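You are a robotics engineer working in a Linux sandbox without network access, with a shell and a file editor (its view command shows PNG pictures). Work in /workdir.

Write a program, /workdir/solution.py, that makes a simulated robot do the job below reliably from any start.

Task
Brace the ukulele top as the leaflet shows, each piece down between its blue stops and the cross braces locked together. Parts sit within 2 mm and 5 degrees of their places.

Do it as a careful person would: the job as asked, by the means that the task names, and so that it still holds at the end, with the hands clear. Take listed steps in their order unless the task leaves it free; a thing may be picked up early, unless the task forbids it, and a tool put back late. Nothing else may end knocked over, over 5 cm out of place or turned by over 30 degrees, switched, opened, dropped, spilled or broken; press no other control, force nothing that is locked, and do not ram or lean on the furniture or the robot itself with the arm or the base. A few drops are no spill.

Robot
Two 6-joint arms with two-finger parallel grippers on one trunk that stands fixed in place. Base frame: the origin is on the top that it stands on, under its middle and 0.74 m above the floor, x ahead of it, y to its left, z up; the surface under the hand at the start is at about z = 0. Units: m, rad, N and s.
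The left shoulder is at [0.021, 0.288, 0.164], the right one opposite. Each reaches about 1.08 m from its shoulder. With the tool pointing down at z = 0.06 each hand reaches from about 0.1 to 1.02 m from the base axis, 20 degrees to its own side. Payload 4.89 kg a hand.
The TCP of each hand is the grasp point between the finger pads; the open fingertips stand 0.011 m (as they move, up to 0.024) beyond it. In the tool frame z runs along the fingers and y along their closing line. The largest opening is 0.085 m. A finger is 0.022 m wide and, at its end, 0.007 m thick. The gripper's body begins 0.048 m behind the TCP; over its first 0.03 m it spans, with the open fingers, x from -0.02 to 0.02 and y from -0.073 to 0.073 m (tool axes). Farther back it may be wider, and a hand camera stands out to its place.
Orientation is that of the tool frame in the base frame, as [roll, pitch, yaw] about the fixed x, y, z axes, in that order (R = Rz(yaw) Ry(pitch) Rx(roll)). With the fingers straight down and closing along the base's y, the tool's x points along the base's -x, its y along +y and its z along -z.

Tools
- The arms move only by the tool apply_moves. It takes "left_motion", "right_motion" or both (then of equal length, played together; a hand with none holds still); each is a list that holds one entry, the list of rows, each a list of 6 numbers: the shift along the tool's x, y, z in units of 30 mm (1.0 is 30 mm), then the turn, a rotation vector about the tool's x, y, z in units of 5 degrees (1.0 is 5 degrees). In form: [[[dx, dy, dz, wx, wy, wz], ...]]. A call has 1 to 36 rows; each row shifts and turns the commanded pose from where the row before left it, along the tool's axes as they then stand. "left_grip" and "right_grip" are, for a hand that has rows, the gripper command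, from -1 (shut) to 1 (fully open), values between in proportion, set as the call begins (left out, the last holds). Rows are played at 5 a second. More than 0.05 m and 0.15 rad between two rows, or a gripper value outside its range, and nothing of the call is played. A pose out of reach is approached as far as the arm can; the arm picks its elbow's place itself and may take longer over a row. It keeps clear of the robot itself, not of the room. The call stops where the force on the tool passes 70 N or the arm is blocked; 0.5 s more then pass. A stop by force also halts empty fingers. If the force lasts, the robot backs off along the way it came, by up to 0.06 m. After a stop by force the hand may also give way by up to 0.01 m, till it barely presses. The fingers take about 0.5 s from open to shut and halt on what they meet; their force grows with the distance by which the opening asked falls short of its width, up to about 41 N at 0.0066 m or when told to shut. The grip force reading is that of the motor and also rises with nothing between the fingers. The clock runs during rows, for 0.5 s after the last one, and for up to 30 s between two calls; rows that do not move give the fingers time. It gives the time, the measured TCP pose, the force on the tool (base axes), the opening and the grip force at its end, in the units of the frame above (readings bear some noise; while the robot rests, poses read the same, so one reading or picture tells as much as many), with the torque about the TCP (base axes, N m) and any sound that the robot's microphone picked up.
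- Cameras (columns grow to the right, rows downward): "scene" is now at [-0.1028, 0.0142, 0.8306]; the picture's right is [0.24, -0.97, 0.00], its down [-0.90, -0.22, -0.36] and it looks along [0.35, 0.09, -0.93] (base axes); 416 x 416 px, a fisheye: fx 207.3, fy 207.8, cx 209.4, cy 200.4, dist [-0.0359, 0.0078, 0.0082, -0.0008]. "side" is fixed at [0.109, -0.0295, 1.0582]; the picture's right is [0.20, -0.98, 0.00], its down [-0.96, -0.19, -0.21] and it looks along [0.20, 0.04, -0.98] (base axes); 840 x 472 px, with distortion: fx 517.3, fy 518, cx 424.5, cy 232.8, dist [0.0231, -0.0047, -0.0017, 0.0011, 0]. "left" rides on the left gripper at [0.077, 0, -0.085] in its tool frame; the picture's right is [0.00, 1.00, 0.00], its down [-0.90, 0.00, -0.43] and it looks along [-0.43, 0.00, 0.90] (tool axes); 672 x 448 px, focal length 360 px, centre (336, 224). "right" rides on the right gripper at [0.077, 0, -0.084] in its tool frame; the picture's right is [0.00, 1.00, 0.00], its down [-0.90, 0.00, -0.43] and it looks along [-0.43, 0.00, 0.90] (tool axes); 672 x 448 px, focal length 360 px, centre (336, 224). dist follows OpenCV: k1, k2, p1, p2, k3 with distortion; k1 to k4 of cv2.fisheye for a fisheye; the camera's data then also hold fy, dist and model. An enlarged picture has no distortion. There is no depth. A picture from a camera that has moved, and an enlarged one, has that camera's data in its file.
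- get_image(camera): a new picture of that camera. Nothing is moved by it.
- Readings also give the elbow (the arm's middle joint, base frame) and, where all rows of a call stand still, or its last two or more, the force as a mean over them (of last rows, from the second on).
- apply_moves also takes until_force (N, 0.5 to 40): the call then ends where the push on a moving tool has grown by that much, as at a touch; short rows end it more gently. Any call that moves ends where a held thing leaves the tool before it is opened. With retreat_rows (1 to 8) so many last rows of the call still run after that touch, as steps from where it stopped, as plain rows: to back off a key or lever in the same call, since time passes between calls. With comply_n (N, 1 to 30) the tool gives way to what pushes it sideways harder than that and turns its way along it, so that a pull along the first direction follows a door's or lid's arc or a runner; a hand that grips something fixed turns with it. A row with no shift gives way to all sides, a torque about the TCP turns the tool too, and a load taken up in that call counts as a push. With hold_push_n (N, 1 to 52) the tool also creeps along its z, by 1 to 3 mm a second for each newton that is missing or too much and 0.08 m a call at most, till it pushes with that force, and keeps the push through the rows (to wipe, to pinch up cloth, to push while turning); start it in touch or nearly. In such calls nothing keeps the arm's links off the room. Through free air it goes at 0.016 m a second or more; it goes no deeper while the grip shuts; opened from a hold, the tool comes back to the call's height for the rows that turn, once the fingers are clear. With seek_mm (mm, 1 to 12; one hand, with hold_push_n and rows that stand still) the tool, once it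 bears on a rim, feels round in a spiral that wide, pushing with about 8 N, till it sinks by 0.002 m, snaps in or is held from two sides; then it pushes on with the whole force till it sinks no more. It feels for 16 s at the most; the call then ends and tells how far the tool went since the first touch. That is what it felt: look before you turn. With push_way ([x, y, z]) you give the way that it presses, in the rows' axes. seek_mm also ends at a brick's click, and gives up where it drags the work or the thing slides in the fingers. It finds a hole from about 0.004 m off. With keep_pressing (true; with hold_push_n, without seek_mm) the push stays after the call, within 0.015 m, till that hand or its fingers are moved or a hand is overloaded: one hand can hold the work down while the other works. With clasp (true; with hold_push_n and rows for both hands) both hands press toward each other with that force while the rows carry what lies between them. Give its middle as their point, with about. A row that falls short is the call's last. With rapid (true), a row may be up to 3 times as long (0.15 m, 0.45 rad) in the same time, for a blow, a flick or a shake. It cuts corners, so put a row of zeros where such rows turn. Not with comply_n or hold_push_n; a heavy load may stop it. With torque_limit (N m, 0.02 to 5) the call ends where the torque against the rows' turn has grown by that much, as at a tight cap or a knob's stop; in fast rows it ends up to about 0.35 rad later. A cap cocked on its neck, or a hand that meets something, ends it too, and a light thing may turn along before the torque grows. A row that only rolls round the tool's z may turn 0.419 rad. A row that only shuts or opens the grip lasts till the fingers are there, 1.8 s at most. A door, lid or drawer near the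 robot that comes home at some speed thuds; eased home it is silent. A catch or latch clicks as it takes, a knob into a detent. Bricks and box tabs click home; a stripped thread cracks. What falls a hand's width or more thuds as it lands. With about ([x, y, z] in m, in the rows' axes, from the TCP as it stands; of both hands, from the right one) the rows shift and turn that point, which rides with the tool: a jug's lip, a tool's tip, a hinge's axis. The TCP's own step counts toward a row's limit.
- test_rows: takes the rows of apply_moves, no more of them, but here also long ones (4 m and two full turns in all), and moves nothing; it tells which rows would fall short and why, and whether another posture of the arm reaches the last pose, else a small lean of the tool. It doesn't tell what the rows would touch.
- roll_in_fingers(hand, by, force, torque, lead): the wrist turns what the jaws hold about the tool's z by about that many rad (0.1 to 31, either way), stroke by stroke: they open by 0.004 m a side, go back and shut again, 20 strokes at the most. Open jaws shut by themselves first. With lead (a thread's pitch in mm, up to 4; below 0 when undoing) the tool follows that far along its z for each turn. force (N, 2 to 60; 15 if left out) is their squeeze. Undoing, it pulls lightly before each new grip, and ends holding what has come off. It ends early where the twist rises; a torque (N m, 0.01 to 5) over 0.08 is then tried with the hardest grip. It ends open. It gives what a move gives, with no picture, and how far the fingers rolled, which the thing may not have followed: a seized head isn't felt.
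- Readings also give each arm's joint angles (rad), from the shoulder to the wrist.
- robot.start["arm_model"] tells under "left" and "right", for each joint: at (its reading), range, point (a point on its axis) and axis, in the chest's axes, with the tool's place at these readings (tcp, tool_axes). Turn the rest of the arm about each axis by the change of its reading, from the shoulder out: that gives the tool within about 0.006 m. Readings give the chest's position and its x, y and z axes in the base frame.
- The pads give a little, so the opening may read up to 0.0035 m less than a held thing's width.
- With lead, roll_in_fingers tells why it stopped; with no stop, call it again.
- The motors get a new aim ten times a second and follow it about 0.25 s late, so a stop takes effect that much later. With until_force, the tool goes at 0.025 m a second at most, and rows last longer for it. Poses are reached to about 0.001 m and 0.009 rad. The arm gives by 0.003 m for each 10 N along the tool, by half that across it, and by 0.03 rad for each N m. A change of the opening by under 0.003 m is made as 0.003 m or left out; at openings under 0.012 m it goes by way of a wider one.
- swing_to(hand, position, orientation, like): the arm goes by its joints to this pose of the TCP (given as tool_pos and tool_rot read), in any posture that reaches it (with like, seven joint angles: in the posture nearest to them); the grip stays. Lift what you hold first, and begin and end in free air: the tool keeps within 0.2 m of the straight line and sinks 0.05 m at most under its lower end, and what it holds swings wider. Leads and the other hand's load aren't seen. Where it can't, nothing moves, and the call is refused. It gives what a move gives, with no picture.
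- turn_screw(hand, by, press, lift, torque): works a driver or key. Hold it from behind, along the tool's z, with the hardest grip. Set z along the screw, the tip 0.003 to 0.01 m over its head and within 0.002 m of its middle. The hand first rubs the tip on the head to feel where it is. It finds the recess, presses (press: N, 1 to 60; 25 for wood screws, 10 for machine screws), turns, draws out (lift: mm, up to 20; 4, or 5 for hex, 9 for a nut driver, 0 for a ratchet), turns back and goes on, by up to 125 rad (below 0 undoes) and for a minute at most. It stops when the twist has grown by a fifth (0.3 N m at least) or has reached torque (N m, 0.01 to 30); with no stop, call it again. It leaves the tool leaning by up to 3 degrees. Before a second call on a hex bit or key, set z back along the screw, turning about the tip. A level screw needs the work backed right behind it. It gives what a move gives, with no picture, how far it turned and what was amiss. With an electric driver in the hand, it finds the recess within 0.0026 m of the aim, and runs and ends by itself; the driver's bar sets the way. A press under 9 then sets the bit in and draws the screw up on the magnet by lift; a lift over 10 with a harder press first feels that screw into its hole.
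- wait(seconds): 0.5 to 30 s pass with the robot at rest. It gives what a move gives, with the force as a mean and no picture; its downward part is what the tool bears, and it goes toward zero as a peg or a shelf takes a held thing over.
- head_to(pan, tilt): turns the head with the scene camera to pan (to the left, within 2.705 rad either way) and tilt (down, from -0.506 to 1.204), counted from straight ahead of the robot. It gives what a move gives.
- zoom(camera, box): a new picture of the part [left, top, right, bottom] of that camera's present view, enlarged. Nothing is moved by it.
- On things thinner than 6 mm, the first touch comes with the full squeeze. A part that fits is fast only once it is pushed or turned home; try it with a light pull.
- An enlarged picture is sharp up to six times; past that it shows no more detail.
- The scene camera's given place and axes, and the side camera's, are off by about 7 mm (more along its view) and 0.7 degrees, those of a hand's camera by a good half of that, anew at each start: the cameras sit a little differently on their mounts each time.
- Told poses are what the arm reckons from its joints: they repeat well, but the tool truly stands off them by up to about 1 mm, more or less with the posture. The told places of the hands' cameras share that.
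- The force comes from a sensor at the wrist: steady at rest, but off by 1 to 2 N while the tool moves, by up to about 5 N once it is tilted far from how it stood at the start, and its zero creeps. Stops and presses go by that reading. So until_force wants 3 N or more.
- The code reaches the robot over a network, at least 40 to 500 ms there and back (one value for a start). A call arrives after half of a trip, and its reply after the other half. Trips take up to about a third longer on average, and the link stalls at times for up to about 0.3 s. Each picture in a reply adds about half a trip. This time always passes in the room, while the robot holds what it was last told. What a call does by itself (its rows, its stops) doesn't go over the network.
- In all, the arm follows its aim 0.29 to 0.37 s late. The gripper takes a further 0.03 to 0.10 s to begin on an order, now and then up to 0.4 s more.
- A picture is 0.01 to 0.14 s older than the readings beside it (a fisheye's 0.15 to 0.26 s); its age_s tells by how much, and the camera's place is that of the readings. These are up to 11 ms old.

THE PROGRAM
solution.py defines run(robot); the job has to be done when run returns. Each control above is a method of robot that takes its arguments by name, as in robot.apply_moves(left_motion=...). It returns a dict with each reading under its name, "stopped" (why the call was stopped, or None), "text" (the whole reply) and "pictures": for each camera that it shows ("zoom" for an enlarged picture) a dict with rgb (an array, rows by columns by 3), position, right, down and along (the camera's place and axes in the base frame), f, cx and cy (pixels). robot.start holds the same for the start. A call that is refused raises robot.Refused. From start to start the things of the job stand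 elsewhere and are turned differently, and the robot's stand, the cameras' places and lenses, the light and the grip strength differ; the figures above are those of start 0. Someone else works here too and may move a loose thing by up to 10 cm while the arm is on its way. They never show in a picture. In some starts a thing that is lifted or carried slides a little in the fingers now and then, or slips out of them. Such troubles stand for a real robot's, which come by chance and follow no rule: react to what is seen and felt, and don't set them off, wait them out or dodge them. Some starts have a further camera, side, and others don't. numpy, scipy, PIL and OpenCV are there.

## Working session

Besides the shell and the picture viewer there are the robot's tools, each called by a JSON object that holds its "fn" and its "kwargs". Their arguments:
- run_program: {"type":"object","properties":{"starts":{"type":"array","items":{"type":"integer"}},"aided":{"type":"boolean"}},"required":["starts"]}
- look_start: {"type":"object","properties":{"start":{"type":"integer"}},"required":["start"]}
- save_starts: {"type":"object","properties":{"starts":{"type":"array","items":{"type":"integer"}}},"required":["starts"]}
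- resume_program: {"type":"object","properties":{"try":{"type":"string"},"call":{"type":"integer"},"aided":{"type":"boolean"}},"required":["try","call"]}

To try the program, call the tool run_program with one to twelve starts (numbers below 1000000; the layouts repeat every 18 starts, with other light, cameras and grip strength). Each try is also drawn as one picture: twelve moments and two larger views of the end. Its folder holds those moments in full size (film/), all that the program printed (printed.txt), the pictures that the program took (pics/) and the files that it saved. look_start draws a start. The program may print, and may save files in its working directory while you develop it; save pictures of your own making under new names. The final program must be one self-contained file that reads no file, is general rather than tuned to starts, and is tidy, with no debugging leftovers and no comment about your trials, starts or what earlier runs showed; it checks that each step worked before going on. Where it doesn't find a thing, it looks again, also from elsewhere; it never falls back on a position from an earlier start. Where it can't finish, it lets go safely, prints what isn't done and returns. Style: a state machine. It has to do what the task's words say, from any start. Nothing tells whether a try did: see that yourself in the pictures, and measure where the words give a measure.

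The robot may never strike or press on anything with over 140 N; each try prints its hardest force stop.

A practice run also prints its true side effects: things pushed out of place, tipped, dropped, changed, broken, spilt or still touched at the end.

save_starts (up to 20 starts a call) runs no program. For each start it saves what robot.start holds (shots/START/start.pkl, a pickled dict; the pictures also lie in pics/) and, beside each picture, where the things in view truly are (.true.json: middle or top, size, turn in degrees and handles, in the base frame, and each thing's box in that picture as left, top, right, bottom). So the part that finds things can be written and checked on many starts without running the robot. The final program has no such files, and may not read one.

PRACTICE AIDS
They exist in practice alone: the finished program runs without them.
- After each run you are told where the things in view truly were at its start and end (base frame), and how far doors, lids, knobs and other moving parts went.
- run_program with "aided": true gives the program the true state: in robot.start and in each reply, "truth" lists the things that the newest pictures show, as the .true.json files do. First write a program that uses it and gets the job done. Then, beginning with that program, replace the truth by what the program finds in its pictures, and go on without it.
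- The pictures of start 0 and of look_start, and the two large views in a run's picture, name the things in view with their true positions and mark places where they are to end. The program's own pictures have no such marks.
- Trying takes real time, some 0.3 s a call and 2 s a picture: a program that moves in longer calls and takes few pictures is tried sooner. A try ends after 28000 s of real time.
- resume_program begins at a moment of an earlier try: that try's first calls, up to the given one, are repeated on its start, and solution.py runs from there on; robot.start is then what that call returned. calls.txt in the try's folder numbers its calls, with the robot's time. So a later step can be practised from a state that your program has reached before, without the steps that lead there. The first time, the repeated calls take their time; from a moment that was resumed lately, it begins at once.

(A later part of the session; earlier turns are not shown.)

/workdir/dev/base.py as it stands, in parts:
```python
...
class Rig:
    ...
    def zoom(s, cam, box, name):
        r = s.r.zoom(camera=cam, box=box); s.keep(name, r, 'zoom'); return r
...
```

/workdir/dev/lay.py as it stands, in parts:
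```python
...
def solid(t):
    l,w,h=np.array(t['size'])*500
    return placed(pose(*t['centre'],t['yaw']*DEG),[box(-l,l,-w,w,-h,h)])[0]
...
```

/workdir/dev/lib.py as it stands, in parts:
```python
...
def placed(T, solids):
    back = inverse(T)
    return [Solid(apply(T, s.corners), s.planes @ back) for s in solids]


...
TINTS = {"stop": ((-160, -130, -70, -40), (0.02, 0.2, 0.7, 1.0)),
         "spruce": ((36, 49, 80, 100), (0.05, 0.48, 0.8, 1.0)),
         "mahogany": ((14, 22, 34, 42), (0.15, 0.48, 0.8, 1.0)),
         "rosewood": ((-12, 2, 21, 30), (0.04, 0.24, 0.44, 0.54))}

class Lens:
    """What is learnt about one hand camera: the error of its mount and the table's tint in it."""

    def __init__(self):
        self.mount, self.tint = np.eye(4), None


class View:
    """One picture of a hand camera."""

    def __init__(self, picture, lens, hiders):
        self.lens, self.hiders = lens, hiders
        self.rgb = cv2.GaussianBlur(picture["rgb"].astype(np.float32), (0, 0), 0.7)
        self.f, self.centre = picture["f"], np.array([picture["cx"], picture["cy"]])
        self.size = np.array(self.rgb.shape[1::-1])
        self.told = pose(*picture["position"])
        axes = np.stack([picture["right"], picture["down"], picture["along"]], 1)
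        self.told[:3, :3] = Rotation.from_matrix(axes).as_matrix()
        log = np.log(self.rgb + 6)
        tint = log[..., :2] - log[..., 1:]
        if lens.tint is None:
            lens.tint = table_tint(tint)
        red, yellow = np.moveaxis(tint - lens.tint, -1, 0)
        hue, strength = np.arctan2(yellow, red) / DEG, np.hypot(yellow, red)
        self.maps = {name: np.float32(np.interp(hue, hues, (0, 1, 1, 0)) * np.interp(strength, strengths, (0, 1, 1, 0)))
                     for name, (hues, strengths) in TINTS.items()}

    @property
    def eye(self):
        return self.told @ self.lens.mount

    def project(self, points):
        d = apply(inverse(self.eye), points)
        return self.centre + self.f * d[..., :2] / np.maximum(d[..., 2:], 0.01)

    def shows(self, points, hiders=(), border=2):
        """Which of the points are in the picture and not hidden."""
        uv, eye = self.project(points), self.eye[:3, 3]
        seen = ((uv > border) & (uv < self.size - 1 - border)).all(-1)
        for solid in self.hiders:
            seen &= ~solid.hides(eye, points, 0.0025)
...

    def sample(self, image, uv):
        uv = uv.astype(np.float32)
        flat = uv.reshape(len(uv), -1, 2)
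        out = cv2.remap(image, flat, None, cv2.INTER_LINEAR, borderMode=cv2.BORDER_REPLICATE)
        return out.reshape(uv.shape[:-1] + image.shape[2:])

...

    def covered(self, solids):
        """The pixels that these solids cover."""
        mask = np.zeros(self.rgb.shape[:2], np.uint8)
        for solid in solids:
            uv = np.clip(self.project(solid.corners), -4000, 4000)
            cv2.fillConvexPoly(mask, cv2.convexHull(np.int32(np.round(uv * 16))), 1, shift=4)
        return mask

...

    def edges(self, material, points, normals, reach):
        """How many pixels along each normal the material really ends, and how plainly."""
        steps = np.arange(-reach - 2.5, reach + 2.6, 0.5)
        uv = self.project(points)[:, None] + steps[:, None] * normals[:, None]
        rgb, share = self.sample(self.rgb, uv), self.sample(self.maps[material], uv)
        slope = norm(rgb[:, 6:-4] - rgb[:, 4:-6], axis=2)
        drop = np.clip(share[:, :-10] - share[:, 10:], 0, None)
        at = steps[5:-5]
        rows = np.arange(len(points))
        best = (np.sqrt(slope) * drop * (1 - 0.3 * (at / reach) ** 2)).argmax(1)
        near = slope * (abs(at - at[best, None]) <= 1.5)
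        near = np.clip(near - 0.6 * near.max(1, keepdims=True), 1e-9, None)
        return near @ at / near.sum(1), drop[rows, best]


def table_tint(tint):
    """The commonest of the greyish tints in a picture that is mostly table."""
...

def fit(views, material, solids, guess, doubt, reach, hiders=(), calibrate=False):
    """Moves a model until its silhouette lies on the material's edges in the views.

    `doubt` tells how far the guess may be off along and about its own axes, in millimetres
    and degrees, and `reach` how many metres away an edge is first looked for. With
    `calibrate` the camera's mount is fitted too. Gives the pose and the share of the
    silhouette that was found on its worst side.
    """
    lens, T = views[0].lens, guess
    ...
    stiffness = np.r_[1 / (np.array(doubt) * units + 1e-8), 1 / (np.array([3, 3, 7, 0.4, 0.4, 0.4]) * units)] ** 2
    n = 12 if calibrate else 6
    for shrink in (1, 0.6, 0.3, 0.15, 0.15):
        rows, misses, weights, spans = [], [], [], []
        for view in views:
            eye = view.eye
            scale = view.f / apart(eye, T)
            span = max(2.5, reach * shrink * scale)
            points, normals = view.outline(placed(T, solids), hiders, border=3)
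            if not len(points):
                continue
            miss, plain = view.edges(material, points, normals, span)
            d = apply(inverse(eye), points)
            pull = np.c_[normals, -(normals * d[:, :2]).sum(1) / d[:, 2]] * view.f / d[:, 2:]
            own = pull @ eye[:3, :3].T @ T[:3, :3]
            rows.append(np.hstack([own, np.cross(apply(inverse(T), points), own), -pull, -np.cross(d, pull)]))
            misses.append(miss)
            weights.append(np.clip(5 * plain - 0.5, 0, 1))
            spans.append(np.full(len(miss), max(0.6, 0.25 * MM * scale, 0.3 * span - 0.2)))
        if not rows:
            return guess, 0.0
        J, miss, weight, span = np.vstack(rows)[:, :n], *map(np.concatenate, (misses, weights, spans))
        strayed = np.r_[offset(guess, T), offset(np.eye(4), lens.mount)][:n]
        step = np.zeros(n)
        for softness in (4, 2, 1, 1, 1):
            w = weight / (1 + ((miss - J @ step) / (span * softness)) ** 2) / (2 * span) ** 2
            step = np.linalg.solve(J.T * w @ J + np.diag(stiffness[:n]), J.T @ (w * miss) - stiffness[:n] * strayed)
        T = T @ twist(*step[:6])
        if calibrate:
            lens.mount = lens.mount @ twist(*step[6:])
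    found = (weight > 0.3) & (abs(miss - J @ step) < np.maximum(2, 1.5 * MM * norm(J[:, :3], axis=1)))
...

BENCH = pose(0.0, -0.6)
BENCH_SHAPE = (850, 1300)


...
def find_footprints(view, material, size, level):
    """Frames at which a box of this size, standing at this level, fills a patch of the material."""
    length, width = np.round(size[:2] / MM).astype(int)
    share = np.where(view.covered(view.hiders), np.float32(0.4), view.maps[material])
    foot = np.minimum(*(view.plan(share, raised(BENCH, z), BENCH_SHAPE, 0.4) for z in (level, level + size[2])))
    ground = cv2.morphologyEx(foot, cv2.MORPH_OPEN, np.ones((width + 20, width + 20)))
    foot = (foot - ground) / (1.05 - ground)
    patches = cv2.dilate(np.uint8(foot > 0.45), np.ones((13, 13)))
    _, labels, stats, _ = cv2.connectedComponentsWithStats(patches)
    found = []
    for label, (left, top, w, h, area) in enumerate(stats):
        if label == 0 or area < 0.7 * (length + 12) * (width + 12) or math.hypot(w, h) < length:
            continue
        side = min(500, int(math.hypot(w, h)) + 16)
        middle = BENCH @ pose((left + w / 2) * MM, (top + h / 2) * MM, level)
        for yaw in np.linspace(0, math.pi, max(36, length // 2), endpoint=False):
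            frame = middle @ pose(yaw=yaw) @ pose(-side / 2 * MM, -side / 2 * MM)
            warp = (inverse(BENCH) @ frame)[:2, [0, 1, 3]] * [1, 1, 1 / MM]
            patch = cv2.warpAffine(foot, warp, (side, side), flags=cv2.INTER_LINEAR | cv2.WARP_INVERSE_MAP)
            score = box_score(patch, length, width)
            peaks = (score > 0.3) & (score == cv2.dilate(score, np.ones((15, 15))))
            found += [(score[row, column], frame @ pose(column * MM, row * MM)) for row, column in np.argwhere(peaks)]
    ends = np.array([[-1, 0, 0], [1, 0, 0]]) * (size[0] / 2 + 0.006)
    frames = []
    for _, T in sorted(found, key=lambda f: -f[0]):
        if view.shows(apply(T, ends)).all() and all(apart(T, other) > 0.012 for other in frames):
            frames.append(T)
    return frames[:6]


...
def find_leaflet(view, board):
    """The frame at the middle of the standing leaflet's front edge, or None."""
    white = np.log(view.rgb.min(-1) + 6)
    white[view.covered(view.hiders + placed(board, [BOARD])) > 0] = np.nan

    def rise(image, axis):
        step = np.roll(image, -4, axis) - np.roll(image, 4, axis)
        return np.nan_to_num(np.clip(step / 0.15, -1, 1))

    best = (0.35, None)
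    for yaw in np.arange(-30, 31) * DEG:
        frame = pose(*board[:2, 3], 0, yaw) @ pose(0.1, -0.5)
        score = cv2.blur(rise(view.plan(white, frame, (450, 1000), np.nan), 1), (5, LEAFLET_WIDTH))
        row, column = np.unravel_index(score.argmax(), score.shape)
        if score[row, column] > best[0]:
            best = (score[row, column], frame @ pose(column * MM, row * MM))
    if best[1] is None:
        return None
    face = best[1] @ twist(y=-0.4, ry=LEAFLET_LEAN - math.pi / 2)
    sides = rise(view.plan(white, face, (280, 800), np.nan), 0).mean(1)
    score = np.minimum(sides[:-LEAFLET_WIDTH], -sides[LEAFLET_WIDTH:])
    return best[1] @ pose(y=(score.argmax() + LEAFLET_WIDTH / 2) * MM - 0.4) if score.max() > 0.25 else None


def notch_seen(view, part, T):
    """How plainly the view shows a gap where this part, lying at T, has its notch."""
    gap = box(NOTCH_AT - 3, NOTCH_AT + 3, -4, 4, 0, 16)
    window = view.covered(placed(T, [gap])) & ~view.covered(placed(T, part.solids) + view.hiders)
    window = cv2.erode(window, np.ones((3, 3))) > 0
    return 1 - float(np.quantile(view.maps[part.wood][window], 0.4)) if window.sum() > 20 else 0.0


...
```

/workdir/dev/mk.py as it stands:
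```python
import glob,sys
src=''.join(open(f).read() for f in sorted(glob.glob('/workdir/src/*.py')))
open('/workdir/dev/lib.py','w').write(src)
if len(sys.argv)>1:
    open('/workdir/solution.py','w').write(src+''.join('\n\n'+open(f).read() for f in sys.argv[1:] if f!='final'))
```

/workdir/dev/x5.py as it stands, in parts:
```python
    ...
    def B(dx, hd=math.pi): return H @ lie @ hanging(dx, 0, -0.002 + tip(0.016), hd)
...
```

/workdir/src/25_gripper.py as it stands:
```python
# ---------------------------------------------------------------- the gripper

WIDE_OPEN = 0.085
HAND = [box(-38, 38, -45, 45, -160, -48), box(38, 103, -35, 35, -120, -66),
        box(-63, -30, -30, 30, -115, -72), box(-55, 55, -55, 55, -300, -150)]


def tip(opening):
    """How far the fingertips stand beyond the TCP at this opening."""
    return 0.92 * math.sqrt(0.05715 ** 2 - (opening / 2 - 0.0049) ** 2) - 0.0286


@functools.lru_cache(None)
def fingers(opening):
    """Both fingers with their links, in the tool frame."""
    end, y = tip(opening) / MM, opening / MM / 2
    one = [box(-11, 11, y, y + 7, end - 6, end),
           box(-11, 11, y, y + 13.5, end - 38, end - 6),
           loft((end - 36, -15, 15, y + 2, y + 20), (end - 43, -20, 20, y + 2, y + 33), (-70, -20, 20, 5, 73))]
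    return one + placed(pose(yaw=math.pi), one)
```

```bash
cd /workdir && cp -r src dev/src_old && cat > src/00_head.py <<'E'
"""Braces the ukulele top: bridge plate, both cross braces, straight brace and the two blocks.

The hand cameras find the board and the pieces by fitting their outlines. A state machine
(`Job`) then takes one piece after the other, lines it up with its blue stops, seats it and
checks it by eye and by touch. A piece that is moved or lost is looked for again.
Lengths are in metres and angles in radians unless millimetres or degrees are named.
"""

import collections
import functools
import itertools
import math

import cv2
import numpy as np
from numpy.linalg import norm
from scipy.spatial import ConvexHull
from scipy.spatial.transform import Rotation

MM = 0.001
DEG = math.pi / 180


E
cat > src/10_geometry.py <<'E'
# ---------------------------------------------------------------- poses

def pose(x=0.0, y=0.0, z=0.0, yaw=0.0):
    c, s = math.cos(yaw), math.sin(yaw)
    return np.array([[c, -s, 0, x], [s, c, 0, y], [0, 0, 1, z], [0, 0, 0, 1.0]])


def twist(x=0.0, y=0.0, z=0.0, rx=0.0, ry=0.0, rz=0.0):
    """The pose made of a shift and a rotation vector."""
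    T = pose(x, y, z)
    T[:3, :3] = cv2.Rodrigues(np.array([rx, ry, rz], float))[0]
    return T


def spanned(x, y):
    """The rotation that has these x and y axes."""
    T = pose()
    T[:3, :3] = Rotation.from_matrix(np.stack([x, y, np.cross(x, y)], 1)).as_matrix()
    return T


def inverse(T):
    back = pose(*-T[:3, 3] @ T[:3, :3])
    back[:3, :3] = T[:3, :3].T
    return back


def offset(A, B):
    """Shift and rotation vector that lead from A to B, in A's axes."""
    D = inverse(A) @ B
    return np.r_[D[:3, 3], Rotation.from_matrix(D[:3, :3]).as_rotvec()]


def apply(T, points):
    return points @ T[:3, :3].T + T[:3, 3]


def heading(T):
    return math.atan2(T[1, 0], T[0, 0])


def wrap(angle):
    return (angle + math.pi) % (2 * math.pi) - math.pi


def raised(T, by):
    return pose(z=by) @ T


def at_height(T, z):
    return raised(T, z - T[2, 3])


def apart(A, B):
    return float(norm(A[:3, 3] - B[:3, 3]))


def hanging(x, y, z, towards):
    """A tool pose with the fingers down and the camera on the side `towards`."""
    return pose(x, y, z, towards) @ np.diag([1.0, -1.0, -1.0, 1.0])


def plumb(T):
    return hanging(*T[:3, 3], heading(T))


def backed(T, by):
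    """The tool pose drawn back along the fingers."""
    return T @ pose(z=-by)


AXES = np.vstack([np.eye(3), -np.eye(3)])
RIGHT_ANGLES = [spanned(x, y).round() for x in AXES for y in AXES if x @ y == 0]


E
cat > src/15_solid.py <<'E'
# ---------------------------------------------------------------- bodies

class Body:
    """A set of convex solids, each given by twelve corners and ten planes, which may repeat."""

    def __init__(self, corners=np.zeros((0, 12, 3)), planes=np.zeros((0, 10, 4))):
        self.corners, self.planes = corners, planes

    def __add__(self, other):
        return Body(np.vstack([self.corners, other.corners]), np.vstack([self.planes, other.planes]))

    @property
    def points(self):
        return self.corners.reshape(-1, 3)

    def at(self, T):
        return Body(apply(T, self.corners), self.planes @ inverse(T))

    def heights(self, points):
        """How far the points lie above each plane of each solid."""
        return np.tensordot(points, self.planes[..., :3], (-1, -1)) + self.planes[..., 3]

    def clearance(self, other):
        """A lower bound on the distance to the other body; negative where the two overlap."""
        mine = self.heights(other.corners).min(1).max(-1)
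        theirs = other.heights(self.corners).min(1).max(-1)
        return np.maximum(mine.T, theirs).min(initial=1.0)

    def hides(self, eye, points, margin):
        """Which of the points the body, grown by the margin, hides from the eye."""
        a, b = self.heights(eye) - margin, self.heights(points) - margin
        t = a / np.where(a == b, 1e-12, a - b)
        enter = np.where(a >= b, t, 0).max(-1)
        leave = np.where(a < b, t, 1).min(-1)
        return (np.maximum(enter, 0) < np.minimum(leave, 1)).any(-1)


NOTHING = Body()


def loft(*layers):
    """The solid through two or three level rectangles (z, x0, x1, y0, y1), in millimetres."""
    corners = MM * np.array([(x, y, z) for z, x0, x1, y0, y1 in layers for x in (x0, x1) for y in (y0, y1)])
    planes = np.unique(ConvexHull(corners).equations.round(7), axis=0)
    return Body(np.resize(corners, (1, 12, 3)), np.resize(planes, (1, 10, 4)))


def box(x0, x1, y0, y1, z0, z1):
    return loft((z0, x0, x1, y0, y1), (z1, x0, x1, y0, y1))


def pair(body):
    """The body and its copy half a turn round."""
    return body + body.at(pose(yaw=math.pi))


E
git rm -q --cached x 2>/dev/null; rm src/20_work.py src/25_gripper.py
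cat > src/20_gripper.py <<'E'
# ---------------------------------------------------------------- the gripper

WIDE_OPEN = 0.085
PICK_PLAY, RELEASE_PLAY = 0.012, 0.008      # how much wider than a piece the fingers open
PALM = (box(-38, 38, -45, 45, -160, -48) + box(-55, 55, -55, 55, -300, -150)
        + box(38, 103, -35, 35, -120, -66) + box(-63, -30, -30, 30, -115, -72))


def tip(opening):
    """How far the fingertips stand beyond the TCP at this opening."""
    return 0.92 * math.sqrt(0.05715 ** 2 - (opening / 2 - 0.0049) ** 2) - 0.0286


@functools.lru_cache(None)
def fingers(opening):
    """Both fingers with their links, in the tool frame."""
    end, y = tip(opening) / MM, opening / MM / 2
    return pair(box(-11, 11, y, y + 7, end - 6, end) + box(-11, 11, y, y + 13.5, end - 38, end - 6)
                + loft((end - 36, -15, 15, y + 2, y + 20), (end - 43, -20, 20, y + 2, y + 33), (-70, -20, 20, 5, 73)))


@functools.lru_cache(None)
def hand_room(width, play):
    """The room that the hand needs to come in along its fingers and shut on this width."""
    opened = fingers(width + play)
    return PALM + fingers(width) + opened + opened.at(pose(z=-0.025))


E
cat > src/25_work.py <<'E'
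# ---------------------------------------------------------------- the kit

TOP_HEIGHT = 0.0208     # the ukulele top's upper face above the table
STOP_HEIGHT = 0.006
NOTCH_AT, NOTCH_WIDTH, SCALLOP, BRACE_END = -23, 9.3, 32, 7.5       # millimetres

TABLE = box(-300, 1000, -900, 900, -50, 0)
BOARD = box(-173, 167, -132, 132, -21, 0)
LEAFLET_WIDTH, LEAFLET_LEAN = 420, math.atan2(134, 265)
LEAFLET = loft((0, -12, 195, -220, 220), (272, 124, 139, -220, 220))
PLATE_REST = pair(box(16, 24, -20, 20, -9, 0))

Grip = collections.namedtuple("Grip", "pose width depth cost")


class Part:
    """One piece of the kit. Its frame has x along it and the origin in the middle of its foot.

    `at` is where it was last seen, or None; `foot` is how high above the table it is laid out.
    """

    def __init__(self, name, wood, size, place, foot=0.0, notch=None):
        self.name, self.wood, self.foot, self.notch = name, wood, foot, notch
        self.brace = wood == "spruce"
        self.size = np.array(size) * MM
        self.middle = pose(z=self.size[2] / 2)
        self.blank, self.body = self.shape(*size, None), self.shape(*size, notch)
        self.place = pose(place[0] * MM, place[1] * MM, 0, place[2] * DEG)
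        self.stops = pair(self.stop(*size[:2])).at(self.place)
        self.grips = list(self.list_grips())
        self.at, self.done, self.tries = None, False, 0

    def shape(self, length, width, height, notch):
        end, side = length / 2, width / 2
        if not self.brace:
            return box(-end, end, -side, side, 0, height)

        def stretch(x0, x1):
            flat = np.clip((x0, x1), SCALLOP - end, end - SCALLOP)
            return loft((0, x0, x1, -side, side), (BRACE_END, x0, x1, -side, side), (height, *flat, -side, side))

        if not notch:
            return stretch(-end, end)
        x0, x1, z = NOTCH_AT - NOTCH_WIDTH / 2, NOTCH_AT + NOTCH_WIDTH / 2, 0 if notch == "up" else height / 2
        return stretch(-end, x0) + stretch(x1, end) + box(x0, x1, -side, side, z, z + height / 2)

    @staticmethod
    def stop(length, width):
        end, side = length / 2 + 0.5, width / 2 + 0.5
        bars = [(end, end + 5, -side - 5, side + 5),
                (end - 8.5, end, side, side + 5), (end - 8.5, end, -side - 5, -side)]
        return sum((loft((0, x0, x1, y0, y1), (4.1, x0, x1, y0, y1), (5.9, x0 + 1.8, x1 - 1.8, y0 + 1.8, y1 - 1.8))
                    for x0, x1, y0, y1 in bars), NOTHING)

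    def extent(self, T):
        """The part's size along the axes in which it has this square pose."""
        return abs(T[:3, :3] @ self.size)

    def turned(self, rotation):
        return self.middle @ rotation @ inverse(self.middle)

    def lies(self):
        """Each way in which it can rest on a level face, with its longer side along x."""
        found = {}
        for rotation in RIGHT_ANGLES:
            length, width, height = self.extent(rotation)
            if length > width and height < 4 * min(width, 0.015):
                key = rotation[2, 2], rotation[2, 1]
                found.setdefault(key if self.brace else height, pose(z=height / 2) @ rotation @ inverse(self.middle))
        return list(found.values())

    def slots(self):
        """Its place on the board in each of the ways round that come to the same."""
        turns = [R for R in RIGHT_ANGLES if abs(R.diagonal()).all()]
        if self.brace:
            turns = [R for R in turns if R[2, 2] > 0 and (R[0, 0] > 0 or not self.notch)]
        return [self.place @ self.turned(R) for R in turns]

    def list_grips(self):
        """Tool poses, in the part's frame, that hold it and show its near end to the camera."""
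        for rotation, shift in itertools.product(RIGHT_ANGLES, np.array([0, 8, -8, 18, -18, 30, 45]) * MM):
            length, width, height = self.extent(rotation.T)
            spare = SCALLOP * MM if self.brace else 0.003
            if max(width, height) > 0.06 or length / 2 - shift > 0.084 or abs(shift) > length / 2 - spare:
                continue
            depth = min(0.022, height - np.clip(0.2 * height, 0.0012, 0.003))
            T = self.middle @ rotation @ pose(shift, 0, depth - height / 2 - tip(width))
            cost = 3 * abs(shift) / length + 10 * width
            if self.notch and abs(T[0, 3] - NOTCH_AT * MM) < 0.016:
                cost += 1.5
            yield Grip(T, width, depth, cost)

    def level_frame(self, T):
        """A level frame at the middle of the part lying at T, with x along its flatter long side."""
        along = T[:2, 0] if abs(T[2, 0]) < 0.7 else T[:2, 2]
        return pose(*(T @ self.middle)[:3, 3], math.atan2(along[1], along[0]))


def kit():
    """The pieces in the leaflet's order. Places count from the crossing, x towards the tail."""
    half = -NOTCH_AT * math.sqrt(0.5)
    return [Part("bridge plate", "rosewood", (64, 24, 5), (74, 0, 90), foot=0.009),
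            Part("lower cross brace", "spruce", (194, 8, 16), (half, half, 45), notch="up"),
            Part("upper cross brace", "spruce", (194, 8, 16), (half, -half, -45), notch="down"),
            Part("straight brace", "spruce", (140, 8, 15), (-102, 0, 90)),
            Part("end block", "mahogany", (52, 14, 58), (142, 0, 90)),
            Part("neck block", "mahogany", (44, 28, 52), (-144, 0, 90))]


E
python3 - <<'E'
s=open('src/30_vision.py').read()
a=s.index('class Lens:'); b=s.index('    def sample(self')
s=s[:a]+'''class Lens:
    """What is learnt about one hand camera: the error of its mount and the table's tint in it."""

    def __init__(self):
        self.mount, self.tint = pose(), None


class Sight:
    """A hand camera in one place. `own` are the fingers that stand in its way."""

    def __init__(self, picture, lens, own):
        self.lens, self.own = lens, own
        self.f, self.centre = picture["f"], np.array([picture["cx"], picture["cy"]])
        self.size = np.array(picture["rgb"].shape[1::-1])
        self.told = pose(*picture["position"]) @ spanned(picture["right"], picture["down"])

    @property
    def eye(self):
        return self.told @ self.lens.mount

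    def project(self, points):
        d = apply(inverse(self.eye), points)
        return self.centre + self.f * d[..., :2] / np.maximum(d[..., 2:], 0.01)

    def shows(self, points, hiders=NOTHING):
        """Which of the points are in the picture and not hidden."""
        uv, eye = self.project(points), self.eye[:3, 3]
        inside = ((uv > 3) & (uv < self.size - 4)).all(-1)
        return inside & ~self.own.hides(eye, points, 0.0025) & ~hiders.hides(eye, points, 0.001)


class View(Sight):
    """One picture, with a map for each material of how much each pixel looks like it."""

    def __init__(self, picture, lens, own):
        super().__init__(picture, lens, own)
        self.rgb = cv2.GaussianBlur(picture["rgb"].astype(np.float32), (0, 0), 0.7)
        log = np.log(self.rgb + 6)
        tint = log[..., :2] - log[..., 1:]
        if lens.tint is None:
            lens.tint = table_tint(tint)
        red, yellow = np.moveaxis(tint - lens.tint, -1, 0)
        hue, strength = np.arctan2(yellow, red) / DEG, np.hypot(yellow, red)
        self.maps = {name: np.float32(np.interp(hue, hues, (0, 1, 1, 0)) * np.interp(strength, strengths, (0, 1, 1, 0)))
                     for name, (hues, strengths) in TINTS.items()}
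        self.maps["rosewood"] = np.maximum(self.maps["rosewood"], np.clip(2 - self.rgb.max(-1) / 20, 0, 1))
        self.grey = strength < 0.15

'''+s[b:]
a=s.index('    def covered(self'); b=s.index('    def edges(self')
s=s[:a]+'''    def covered(self, body):
        """The pixels that the body covers."""
        mask = np.zeros(self.rgb.shape[:2], np.uint8)
        for uv in np.clip(self.project(body.corners), -4000, 4000):
            cv2.fillConvexPoly(mask, cv2.convexHull(np.int32(np.round(uv * 16))), 1, shift=4)
        return mask > 0

    def bare(self, body):
        """Whether there is nothing but table to be seen where the body would be."""
        return self.shows(body.points).all() and self.grey[self.covered(body)].mean() > 0.97

    def outline(self, body, hiders=NOTHING):
        """Points along the visible silhouette of the body, with its outward normals."""
        points, normals = [np.zeros((0, 3))], [np.zeros((0, 2))]
        spacing = 2.5 * math.sqrt(self.f / 360)
        for corners, uv in zip(body.corners, self.project(body.corners)):
            if (uv.max(0) < 0).any() or (uv.min(0) > self.size).any():
                continue
            ring = cv2.convexHull(uv.astype(np.float32), returnPoints=False)[:, 0]
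            for i, j in zip(ring, np.roll(ring, -1)):
                along = uv[j] - uv[i]
                length = norm(along)
                if length < 4:
                    continue
                t = np.linspace(2 / length, 1 - 2 / length, min(40, int(length / spacing) + 1))[:, None]
                points.append(corners[i] + t * (corners[j] - corners[i]))
                normals.append(np.tile([along[1], -along[0]], (len(t), 1)) / length)
        points, normals = np.vstack(points), np.vstack(normals)
        beyond = np.clip(np.round(self.project(points) + 2 * normals), 0, self.size - 1).astype(int)
        keep = self.shows(points, hiders) & ~self.covered(body)[beyond[:, 1], beyond[:, 0]]
        return points[keep], normals[keep]

'''+s[b:]
s=s.replace('def fit(views, material, solids, guess, doubt, reach, hiders=(), calibrate=False):','def fit(views, material, body, guess, doubt, reach, hiders=NOTHING, calibrate=False):')
s=s.replace('view.outline(placed(T, solids), hiders, border=3)','view.outline(body.at(T), hiders)').replace('offset(np.eye(4), lens.mount)','offset(pose(), lens.mount)')
a=s.index('BENCH = pose')
board=s[a:]; s=s[:a]
open('src/30_vision.py','w').write(s)
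f=open('src/35_find.py').read().lstrip('\n')
f=f.replace('view.covered(view.hiders), np.float32','view.covered(view.own), np.float32').replace('view.covered(view.hiders + placed(board, [BOARD])) > 0','view.covered(view.own + BOARD.at(board))')
a=f.index('def notch_seen')
f=f[:a]+'''def fit_part(views, part, T, doubt, reach, hiders, frame=None):
    """Fits the part near the pose T. The doubt counts along the frame's axes, or along level ones."""
    frame = part.level_frame(T) if frame is None else frame
    inner = inverse(frame) @ T
    frame, support = fit(views, part.wood, part.blank.at(inner), frame, doubt, reach, hiders)
    return frame @ inner, support


def resting_height(part, T, board):
    """The height of the face that the part, in this place, most likely rests on."""
    below = part.blank.at(at_height(T, 0.0))
    if below.clearance(BOARD.at(at_height(board, 0.01))) < 0:
        return TOP_HEIGHT
    return min((0.0, part.foot), key=lambda z: abs(z - part.blank.at(T).points[:, 2].min()))


def sight_part(view, part, board, others, hiders):
    """The likeliest pose of the part in this view, apart from the other parts, or None."""
    best, found = 0.4, None
    for lie, level in itertools.product(part.lies(), {0.0, part.foot, TOP_HEIGHT}):
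        size = part.extent(lie)
        if part.brace:
            size[2] = BRACE_END * MM
        for frame in find_footprints(view, part.wood, size, level):
            seed = frame @ lie
            if min((apart(seed @ part.middle, T) for T in others), default=1.0) < 0.02:
                continue
            odd = 0.1 * (level != resting_height(part, seed, board)) + 0.1 * (lie[2, 2] < 0.5) + 0.05 * (level < part.foot)
            for doubt, reach, odder in ((RESTING, 0.004, 0.0), (LEANING, 0.007, 0.2)):
                T, support = fit_part([view], part, seed, doubt, reach, hiders)
                if support - odd - odder > best:
                    best, found = support - odd - odder, T
    return found


def measure_part(views, part, board, hiders):
    """The part's pose from views of two sides, however it lies, and the support for it."""
    frame, fits = part.level_frame(part.at), []
    for lie, yaw in itertools.product(part.lies(), (0,) if part.brace else (0, math.pi / 2)):
        seed = frame @ pose(z=-part.extent(lie)[2] / 2, yaw=yaw) @ lie
        fits.append(fit_part(views, part, seed, LEANING, 0.012, hiders))
    T, _ = max(fits, key=lambda f: f[1])
    T, support = fit_part(views, part, T, LEANING, 0.004, hiders)
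    frame = part.level_frame(T)
    square = max(RIGHT_ANGLES, key=lambda R: np.trace(R.T @ inverse(frame) @ T))
    level = at_height(frame, resting_height(part, T, board) + part.extent(square)[2] / 2) @ square @ inverse(part.middle)
    if norm(part.blank.at(T).points - part.blank.at(level).points, axis=1).max() < 0.003:
        T = level
    return T, support


def notch_seen(view, part, T):
    """How plainly the view shows a gap where this part, lying at T, has its notch."""
    gap = box(NOTCH_AT - 3, NOTCH_AT + 3, -4, 4, 0, 16)
    window = view.covered(gap.at(T)) & ~view.covered(part.body.at(T) + view.own)
    window = cv2.erode(np.uint8(window), np.ones((3, 3))) > 0
    return 1 - float(np.quantile(view.maps[part.wood][window], 0.4)) if window.sum() > 20 else 0.0


'''
open('src/35_find.py','w').write('# ---------------------------------------------------------------- finding\n\n'+board.replace('BENCH_SHAPE = (850, 1300)','''BENCH_SHAPE = (850, 1300)
RESTING, LEANING = (5, 5, 0.2, 0.05, 0.05, 5), (8, 8, 8, 8, 8, 5)''').rstrip('\n')+'\n\n\n'+f)
E
cat > src/40_arm.py <<'E'
# ---------------------------------------------------------------- moving

TRAVEL = 0.36           # height at which an empty hand passes over everything on the bench
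ELBOW_ROOM = 0.255      # how near to its own base an arm can bring its tool


class Setback(Exception):
    """A step did not work out."""


class Arm:
    """One arm with its gripper and camera. `aim` is the commanded pose, `tool` the measured one."""

    def __init__(self, robot, name, side):
        self.robot, self.name, self.side = robot, name, side
        self.readings, self.lens = robot.start, Lens()
        model = robot.start["arm_model"][name]
        self.real = [i for i, axis in enumerate(model["axis"]) if norm(axis) > 0.5]
        self.zero = np.array(model["at"])[self.real]
        self.limits = np.array(model["range"])[self.real]
        self.pivots = np.array(model["point"])[self.real] + robot.start["chest position"]
        self.axes = np.array(model["axis"])[self.real]
        self.axes /= norm(self.axes, axis=1)[:, None]
        self.home = self.aim = self.tool
        self.first_picture = robot.start["pictures"][name]
        self.board = None

    def read(self, key):
        return np.array(self.readings[f"{self.name}_{key}"])

    @property
    def tool(self):
        T = pose(*self.read("tool_pos"))
        T[:3, :3] = Rotation.from_euler("xyz", self.read("tool_rot")).as_matrix()
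        return T

    @property
    def opening(self):
        return float(np.clip(self.read("grip_width"), 0, WIDE_OPEN).round(4))

    @property
    def holding(self):
        return self.opening > 0.004 and self.read("grip_force") > 10

    def forward(self, q):
        T, pivots, axes = pose(), [], []
        for pivot, axis, angle in zip(self.pivots, self.axes, q - self.zero):
            pivots.append(apply(T, pivot))
            axes.append(T[:3, :3] @ axis)
            step = twist(0, 0, 0, *(axis * angle))
            step[:3, 3] = pivot - step[:3, :3] @ pivot
            T = T @ step
        return T @ self.home, np.array(pivots), np.array(axes)

    def solve(self, goal):
        """The joint angles for this tool pose in the arm's usual posture, or None."""
        q = self.zero.copy()
        q[5] += wrap(heading(goal) - heading(self.home)) * self.axes[5, 2]
        for _ in range(40):
            T, pivots, axes = self.forward(q)
            miss = offset(T, goal)
            if norm(miss) < 3e-4:
                q[5] = wrap(q[5])
                return q
            J = np.hstack([np.cross(axes, T[:3, 3] - pivots) @ T[:3, :3], axes @ T[:3, :3]]).T
            step = np.linalg.solve(J.T @ J + 1e-5 * np.eye(6), J.T @ miss)
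            q = q + step * min(1, 0.3 / abs(step).max())
        return None

    def radius(self, T):
        return norm(T[:2, 3] - self.pivots[0, :2])

    def reaches(self, goal):
        q = self.solve(goal) if self.radius(goal) > ELBOW_ROOM else None
        return q is not None and bool(((q > self.limits[:, 0] + 0.08) & (q < self.limits[:, 1] - 0.08)).all())

    def turn(self, start, goal):
        """The change of heading between two poses, the way round that the wrist allows."""
        turn = wrap(heading(goal) - heading(start))
        a, b = self.solve(start), self.solve(goal)
        if a is None or b is None:
            return turn
        by_joints = (b - a)[[0, 5]] @ self.axes[[0, 5], 2]
        return by_joints + wrap(turn - by_joints)

    def line(self, start, goal, pace):
        """Eased poses along the straight line, bent round the arm's own base."""
        turn = self.turn(start, goal)
        lean = offset(pose(yaw=turn) @ start, goal)[3:]
        n = math.ceil(max(apart(start, goal) / pace, (abs(turn) + norm(lean)) / 0.13)) + 2
        steps = np.minimum(np.minimum(np.arange(n), np.arange(n)[::-1]) * 0.4 + 0.3, 1)
        nearest, path = min(ELBOW_ROOM, self.radius(start), self.radius(goal)), []
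        for t in np.cumsum(steps) / steps.sum():
            T = pose(yaw=turn * t) @ start @ twist(0, 0, 0, *(lean * t))
            T[:3, 3] = start[:3, 3] + t * (goal[:3, 3] - start[:3, 3])
            T[:2, 3] += (T[:2, 3] - self.pivots[0, :2]) * max(0, nearest / self.radius(T) - 1)
            path.append(T)
        return path

    def path(self, goals, pace):
        poses = [self.aim]
        for goal in goals:
            if norm(offset(poses[-1], goal)) > 1e-5:
                poses += self.line(poses[-1], goal, pace)
        return poses[1:] or poses

    def play(self, path, opening=None, **options):
        """Sends the poses as rows. Tells whether a touch that was asked for ended them."""
        if opening is not None:
            options[self.name + "_grip"] = float(np.clip(2 * opening / WIDE_OPEN - 1, -1, 1))
        for first in range(0, len(path), 36):
            poses = [self.aim] + path[first:first + 36]
            rows = [(offset(a, b) / ([0.03] * 3 + [5 * DEG] * 3)).tolist() for a, b in zip(poses, poses[1:])]
            self.readings = self.robot.apply_moves(**{self.name + "_motion": [rows]}, **options)
            stopped = self.readings["stopped"] or ("out of reach" in self.readings["text"] and "out of reach")
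            self.aim = self.tool if stopped else poses[-1]
            if stopped and "until_force" in options and "force on the tool" in stopped:
                return True
            if stopped:
                raise Setback(stopped)
        return False

    def go(self, *goals, opening=None, pace=0.04):
        """Moves through the goals in free air."""
        path = self.path(goals, pace)
        self.play(path + [path[-1]] * 2, opening)

    def travel(self, goal, opening=None):
        """Takes the empty hand up, over the bench and down to the goal."""
        height = min(TRAVEL, max(goal[2, 3], self.aim[2, 3], TRAVEL - 0.04))
        if opening is not None and self.aim[2, 3] < 0.15:
            self.go(at_height(self.aim, 0.15))
        self.go(at_height(self.aim, height), at_height(goal, height), goal, opening=opening)

    def park(self):
        spot = hanging(0.45, 0.5 * self.side, TRAVEL, math.pi)
        if apart(self.aim, spot) > 0.01:
            self.travel(spot)

    def feel(self, goal, force, pace=0.005):
        """Moves slowly towards the goal. Tells whether something was touched on the way."""
        way = goal[:3, 3] - self.aim[:3, 3]
        touched = self.play(self.path([goal], pace), until_force=force)
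        if touched:
            self.aim = pose(*way * ((self.aim - goal)[:3, 3] @ way) / (way @ way)) @ goal
        return touched

    def settle(self, goal, point):
        """Brings the measured pose over the goal, above all this point of the tool frame."""
        for _ in range(5):
            turn = wrap(heading(goal) - heading(self.tool))
            miss = (apply(goal, point) - apply(self.tool, point))[:2]
            if norm(miss) < 0.00025 and abs(turn) < 0.35 * DEG:
                return
            pivot = pose(*apply(self.tool, point))
            aim = pose(*miss) @ pivot @ pose(yaw=turn * (abs(turn) > 0.3 * DEG)) @ inverse(pivot) @ self.aim
            self.go(raised(aim, 0.004), aim, pace=0.004)

    def push(self, force):
        """Presses down while giving way sideways, then takes the load off again."""
        self.play([self.aim] * 8, hold_push_n=force, comply_n=1)
        self.aim = self.tool
        self.play([raised(self.aim, 0.3 * MM * max(0, self.read("wrist_force")[2] - 1))] * 2)
        self.aim = self.tool

    def grip(self, opening):
        self.play([self.aim] * 3, opening)

    def sight(self, T, opening):
        """What the camera would have before it with the tool at T."""
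        sight = Sight(self.first_picture, self.lens, fingers(opening).at(T))
        sight.told = T @ inverse(self.home) @ sight.told
        return sight

    def look(self, at=None):
        """A new picture, enlarged round the given points if there are any."""
        here = self.sight(self.tool, self.opening)
        if at is None:
            picture = self.robot.get_image(camera=self.name)["pictures"][self.name]
        else:
            uv = here.project(at)
            half = min(0.5, ((np.ptp(uv, axis=0) / 2 + 25) / here.size).max()) * here.size
            middle = np.clip((uv.min(0) + uv.max(0)) / 2, half, here.size - half)
            window = [int(v) for v in (*(middle - half), *(middle + half))]
            picture = self.robot.zoom(camera=self.name, box=window)["pictures"]["zoom"]
        return View(picture, self.lens, here.own)


E
python3 dev/mk.py && python3 - <<'E'
import sys; sys.path.insert(0,'dev')
from lib import *
for p in kit(): print(p.name,len(p.grips),len(p.slots()),[tuple((p.extent(l)*1000).round().astype(int).tolist()) for l in p.lies()], [l[2,:3].tolist() for l in p.lies()])
E
```

```text
bridge plate 40 4 [(64, 24, 5)] [[0.0, 0.0, 1.0]]
lower cross brace 24 1 [(194, 8, 16), (194, 16, 8), (194, 8, 16), (194, 16, 8)] [[0.0, 0.0, 1.0], [0.0, 1.0, 0.0], [0.0, 0.0, -1.0], [0.0, -1.0, 0.0]]
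upper cross brace 24 1 [(194, 8, 16), (194, 16, 8), (194, 8, 16), (194, 16, 8)] [[0.0, 0.0, 1.0], [0.0, 1.0, 0.0], [0.0, 0.0, -1.0], [0.0, -1.0, 0.0]]
straight brace 40 2 [(140, 8, 15), (140, 15, 8), (140, 8, 15), (140, 15, 8)] [[0.0, 0.0, 1.0], [0.0, 1.0, 0.0], [0.0, 0.0, -1.0], [0.0, -1.0, 0.0]]
end block 88 4 [(58, 52, 14), (58, 14, 52)] [[0.0, 1.0, 0.0], [1.0, 0.0, 0.0]]
neck block 104 4 [(44, 28, 52), (52, 44, 28), (52, 28, 44)] [[0.0, 0.0, 1.0], [0.0, 1.0, 0.0], [1.0, 0.0, 0.0]]
```

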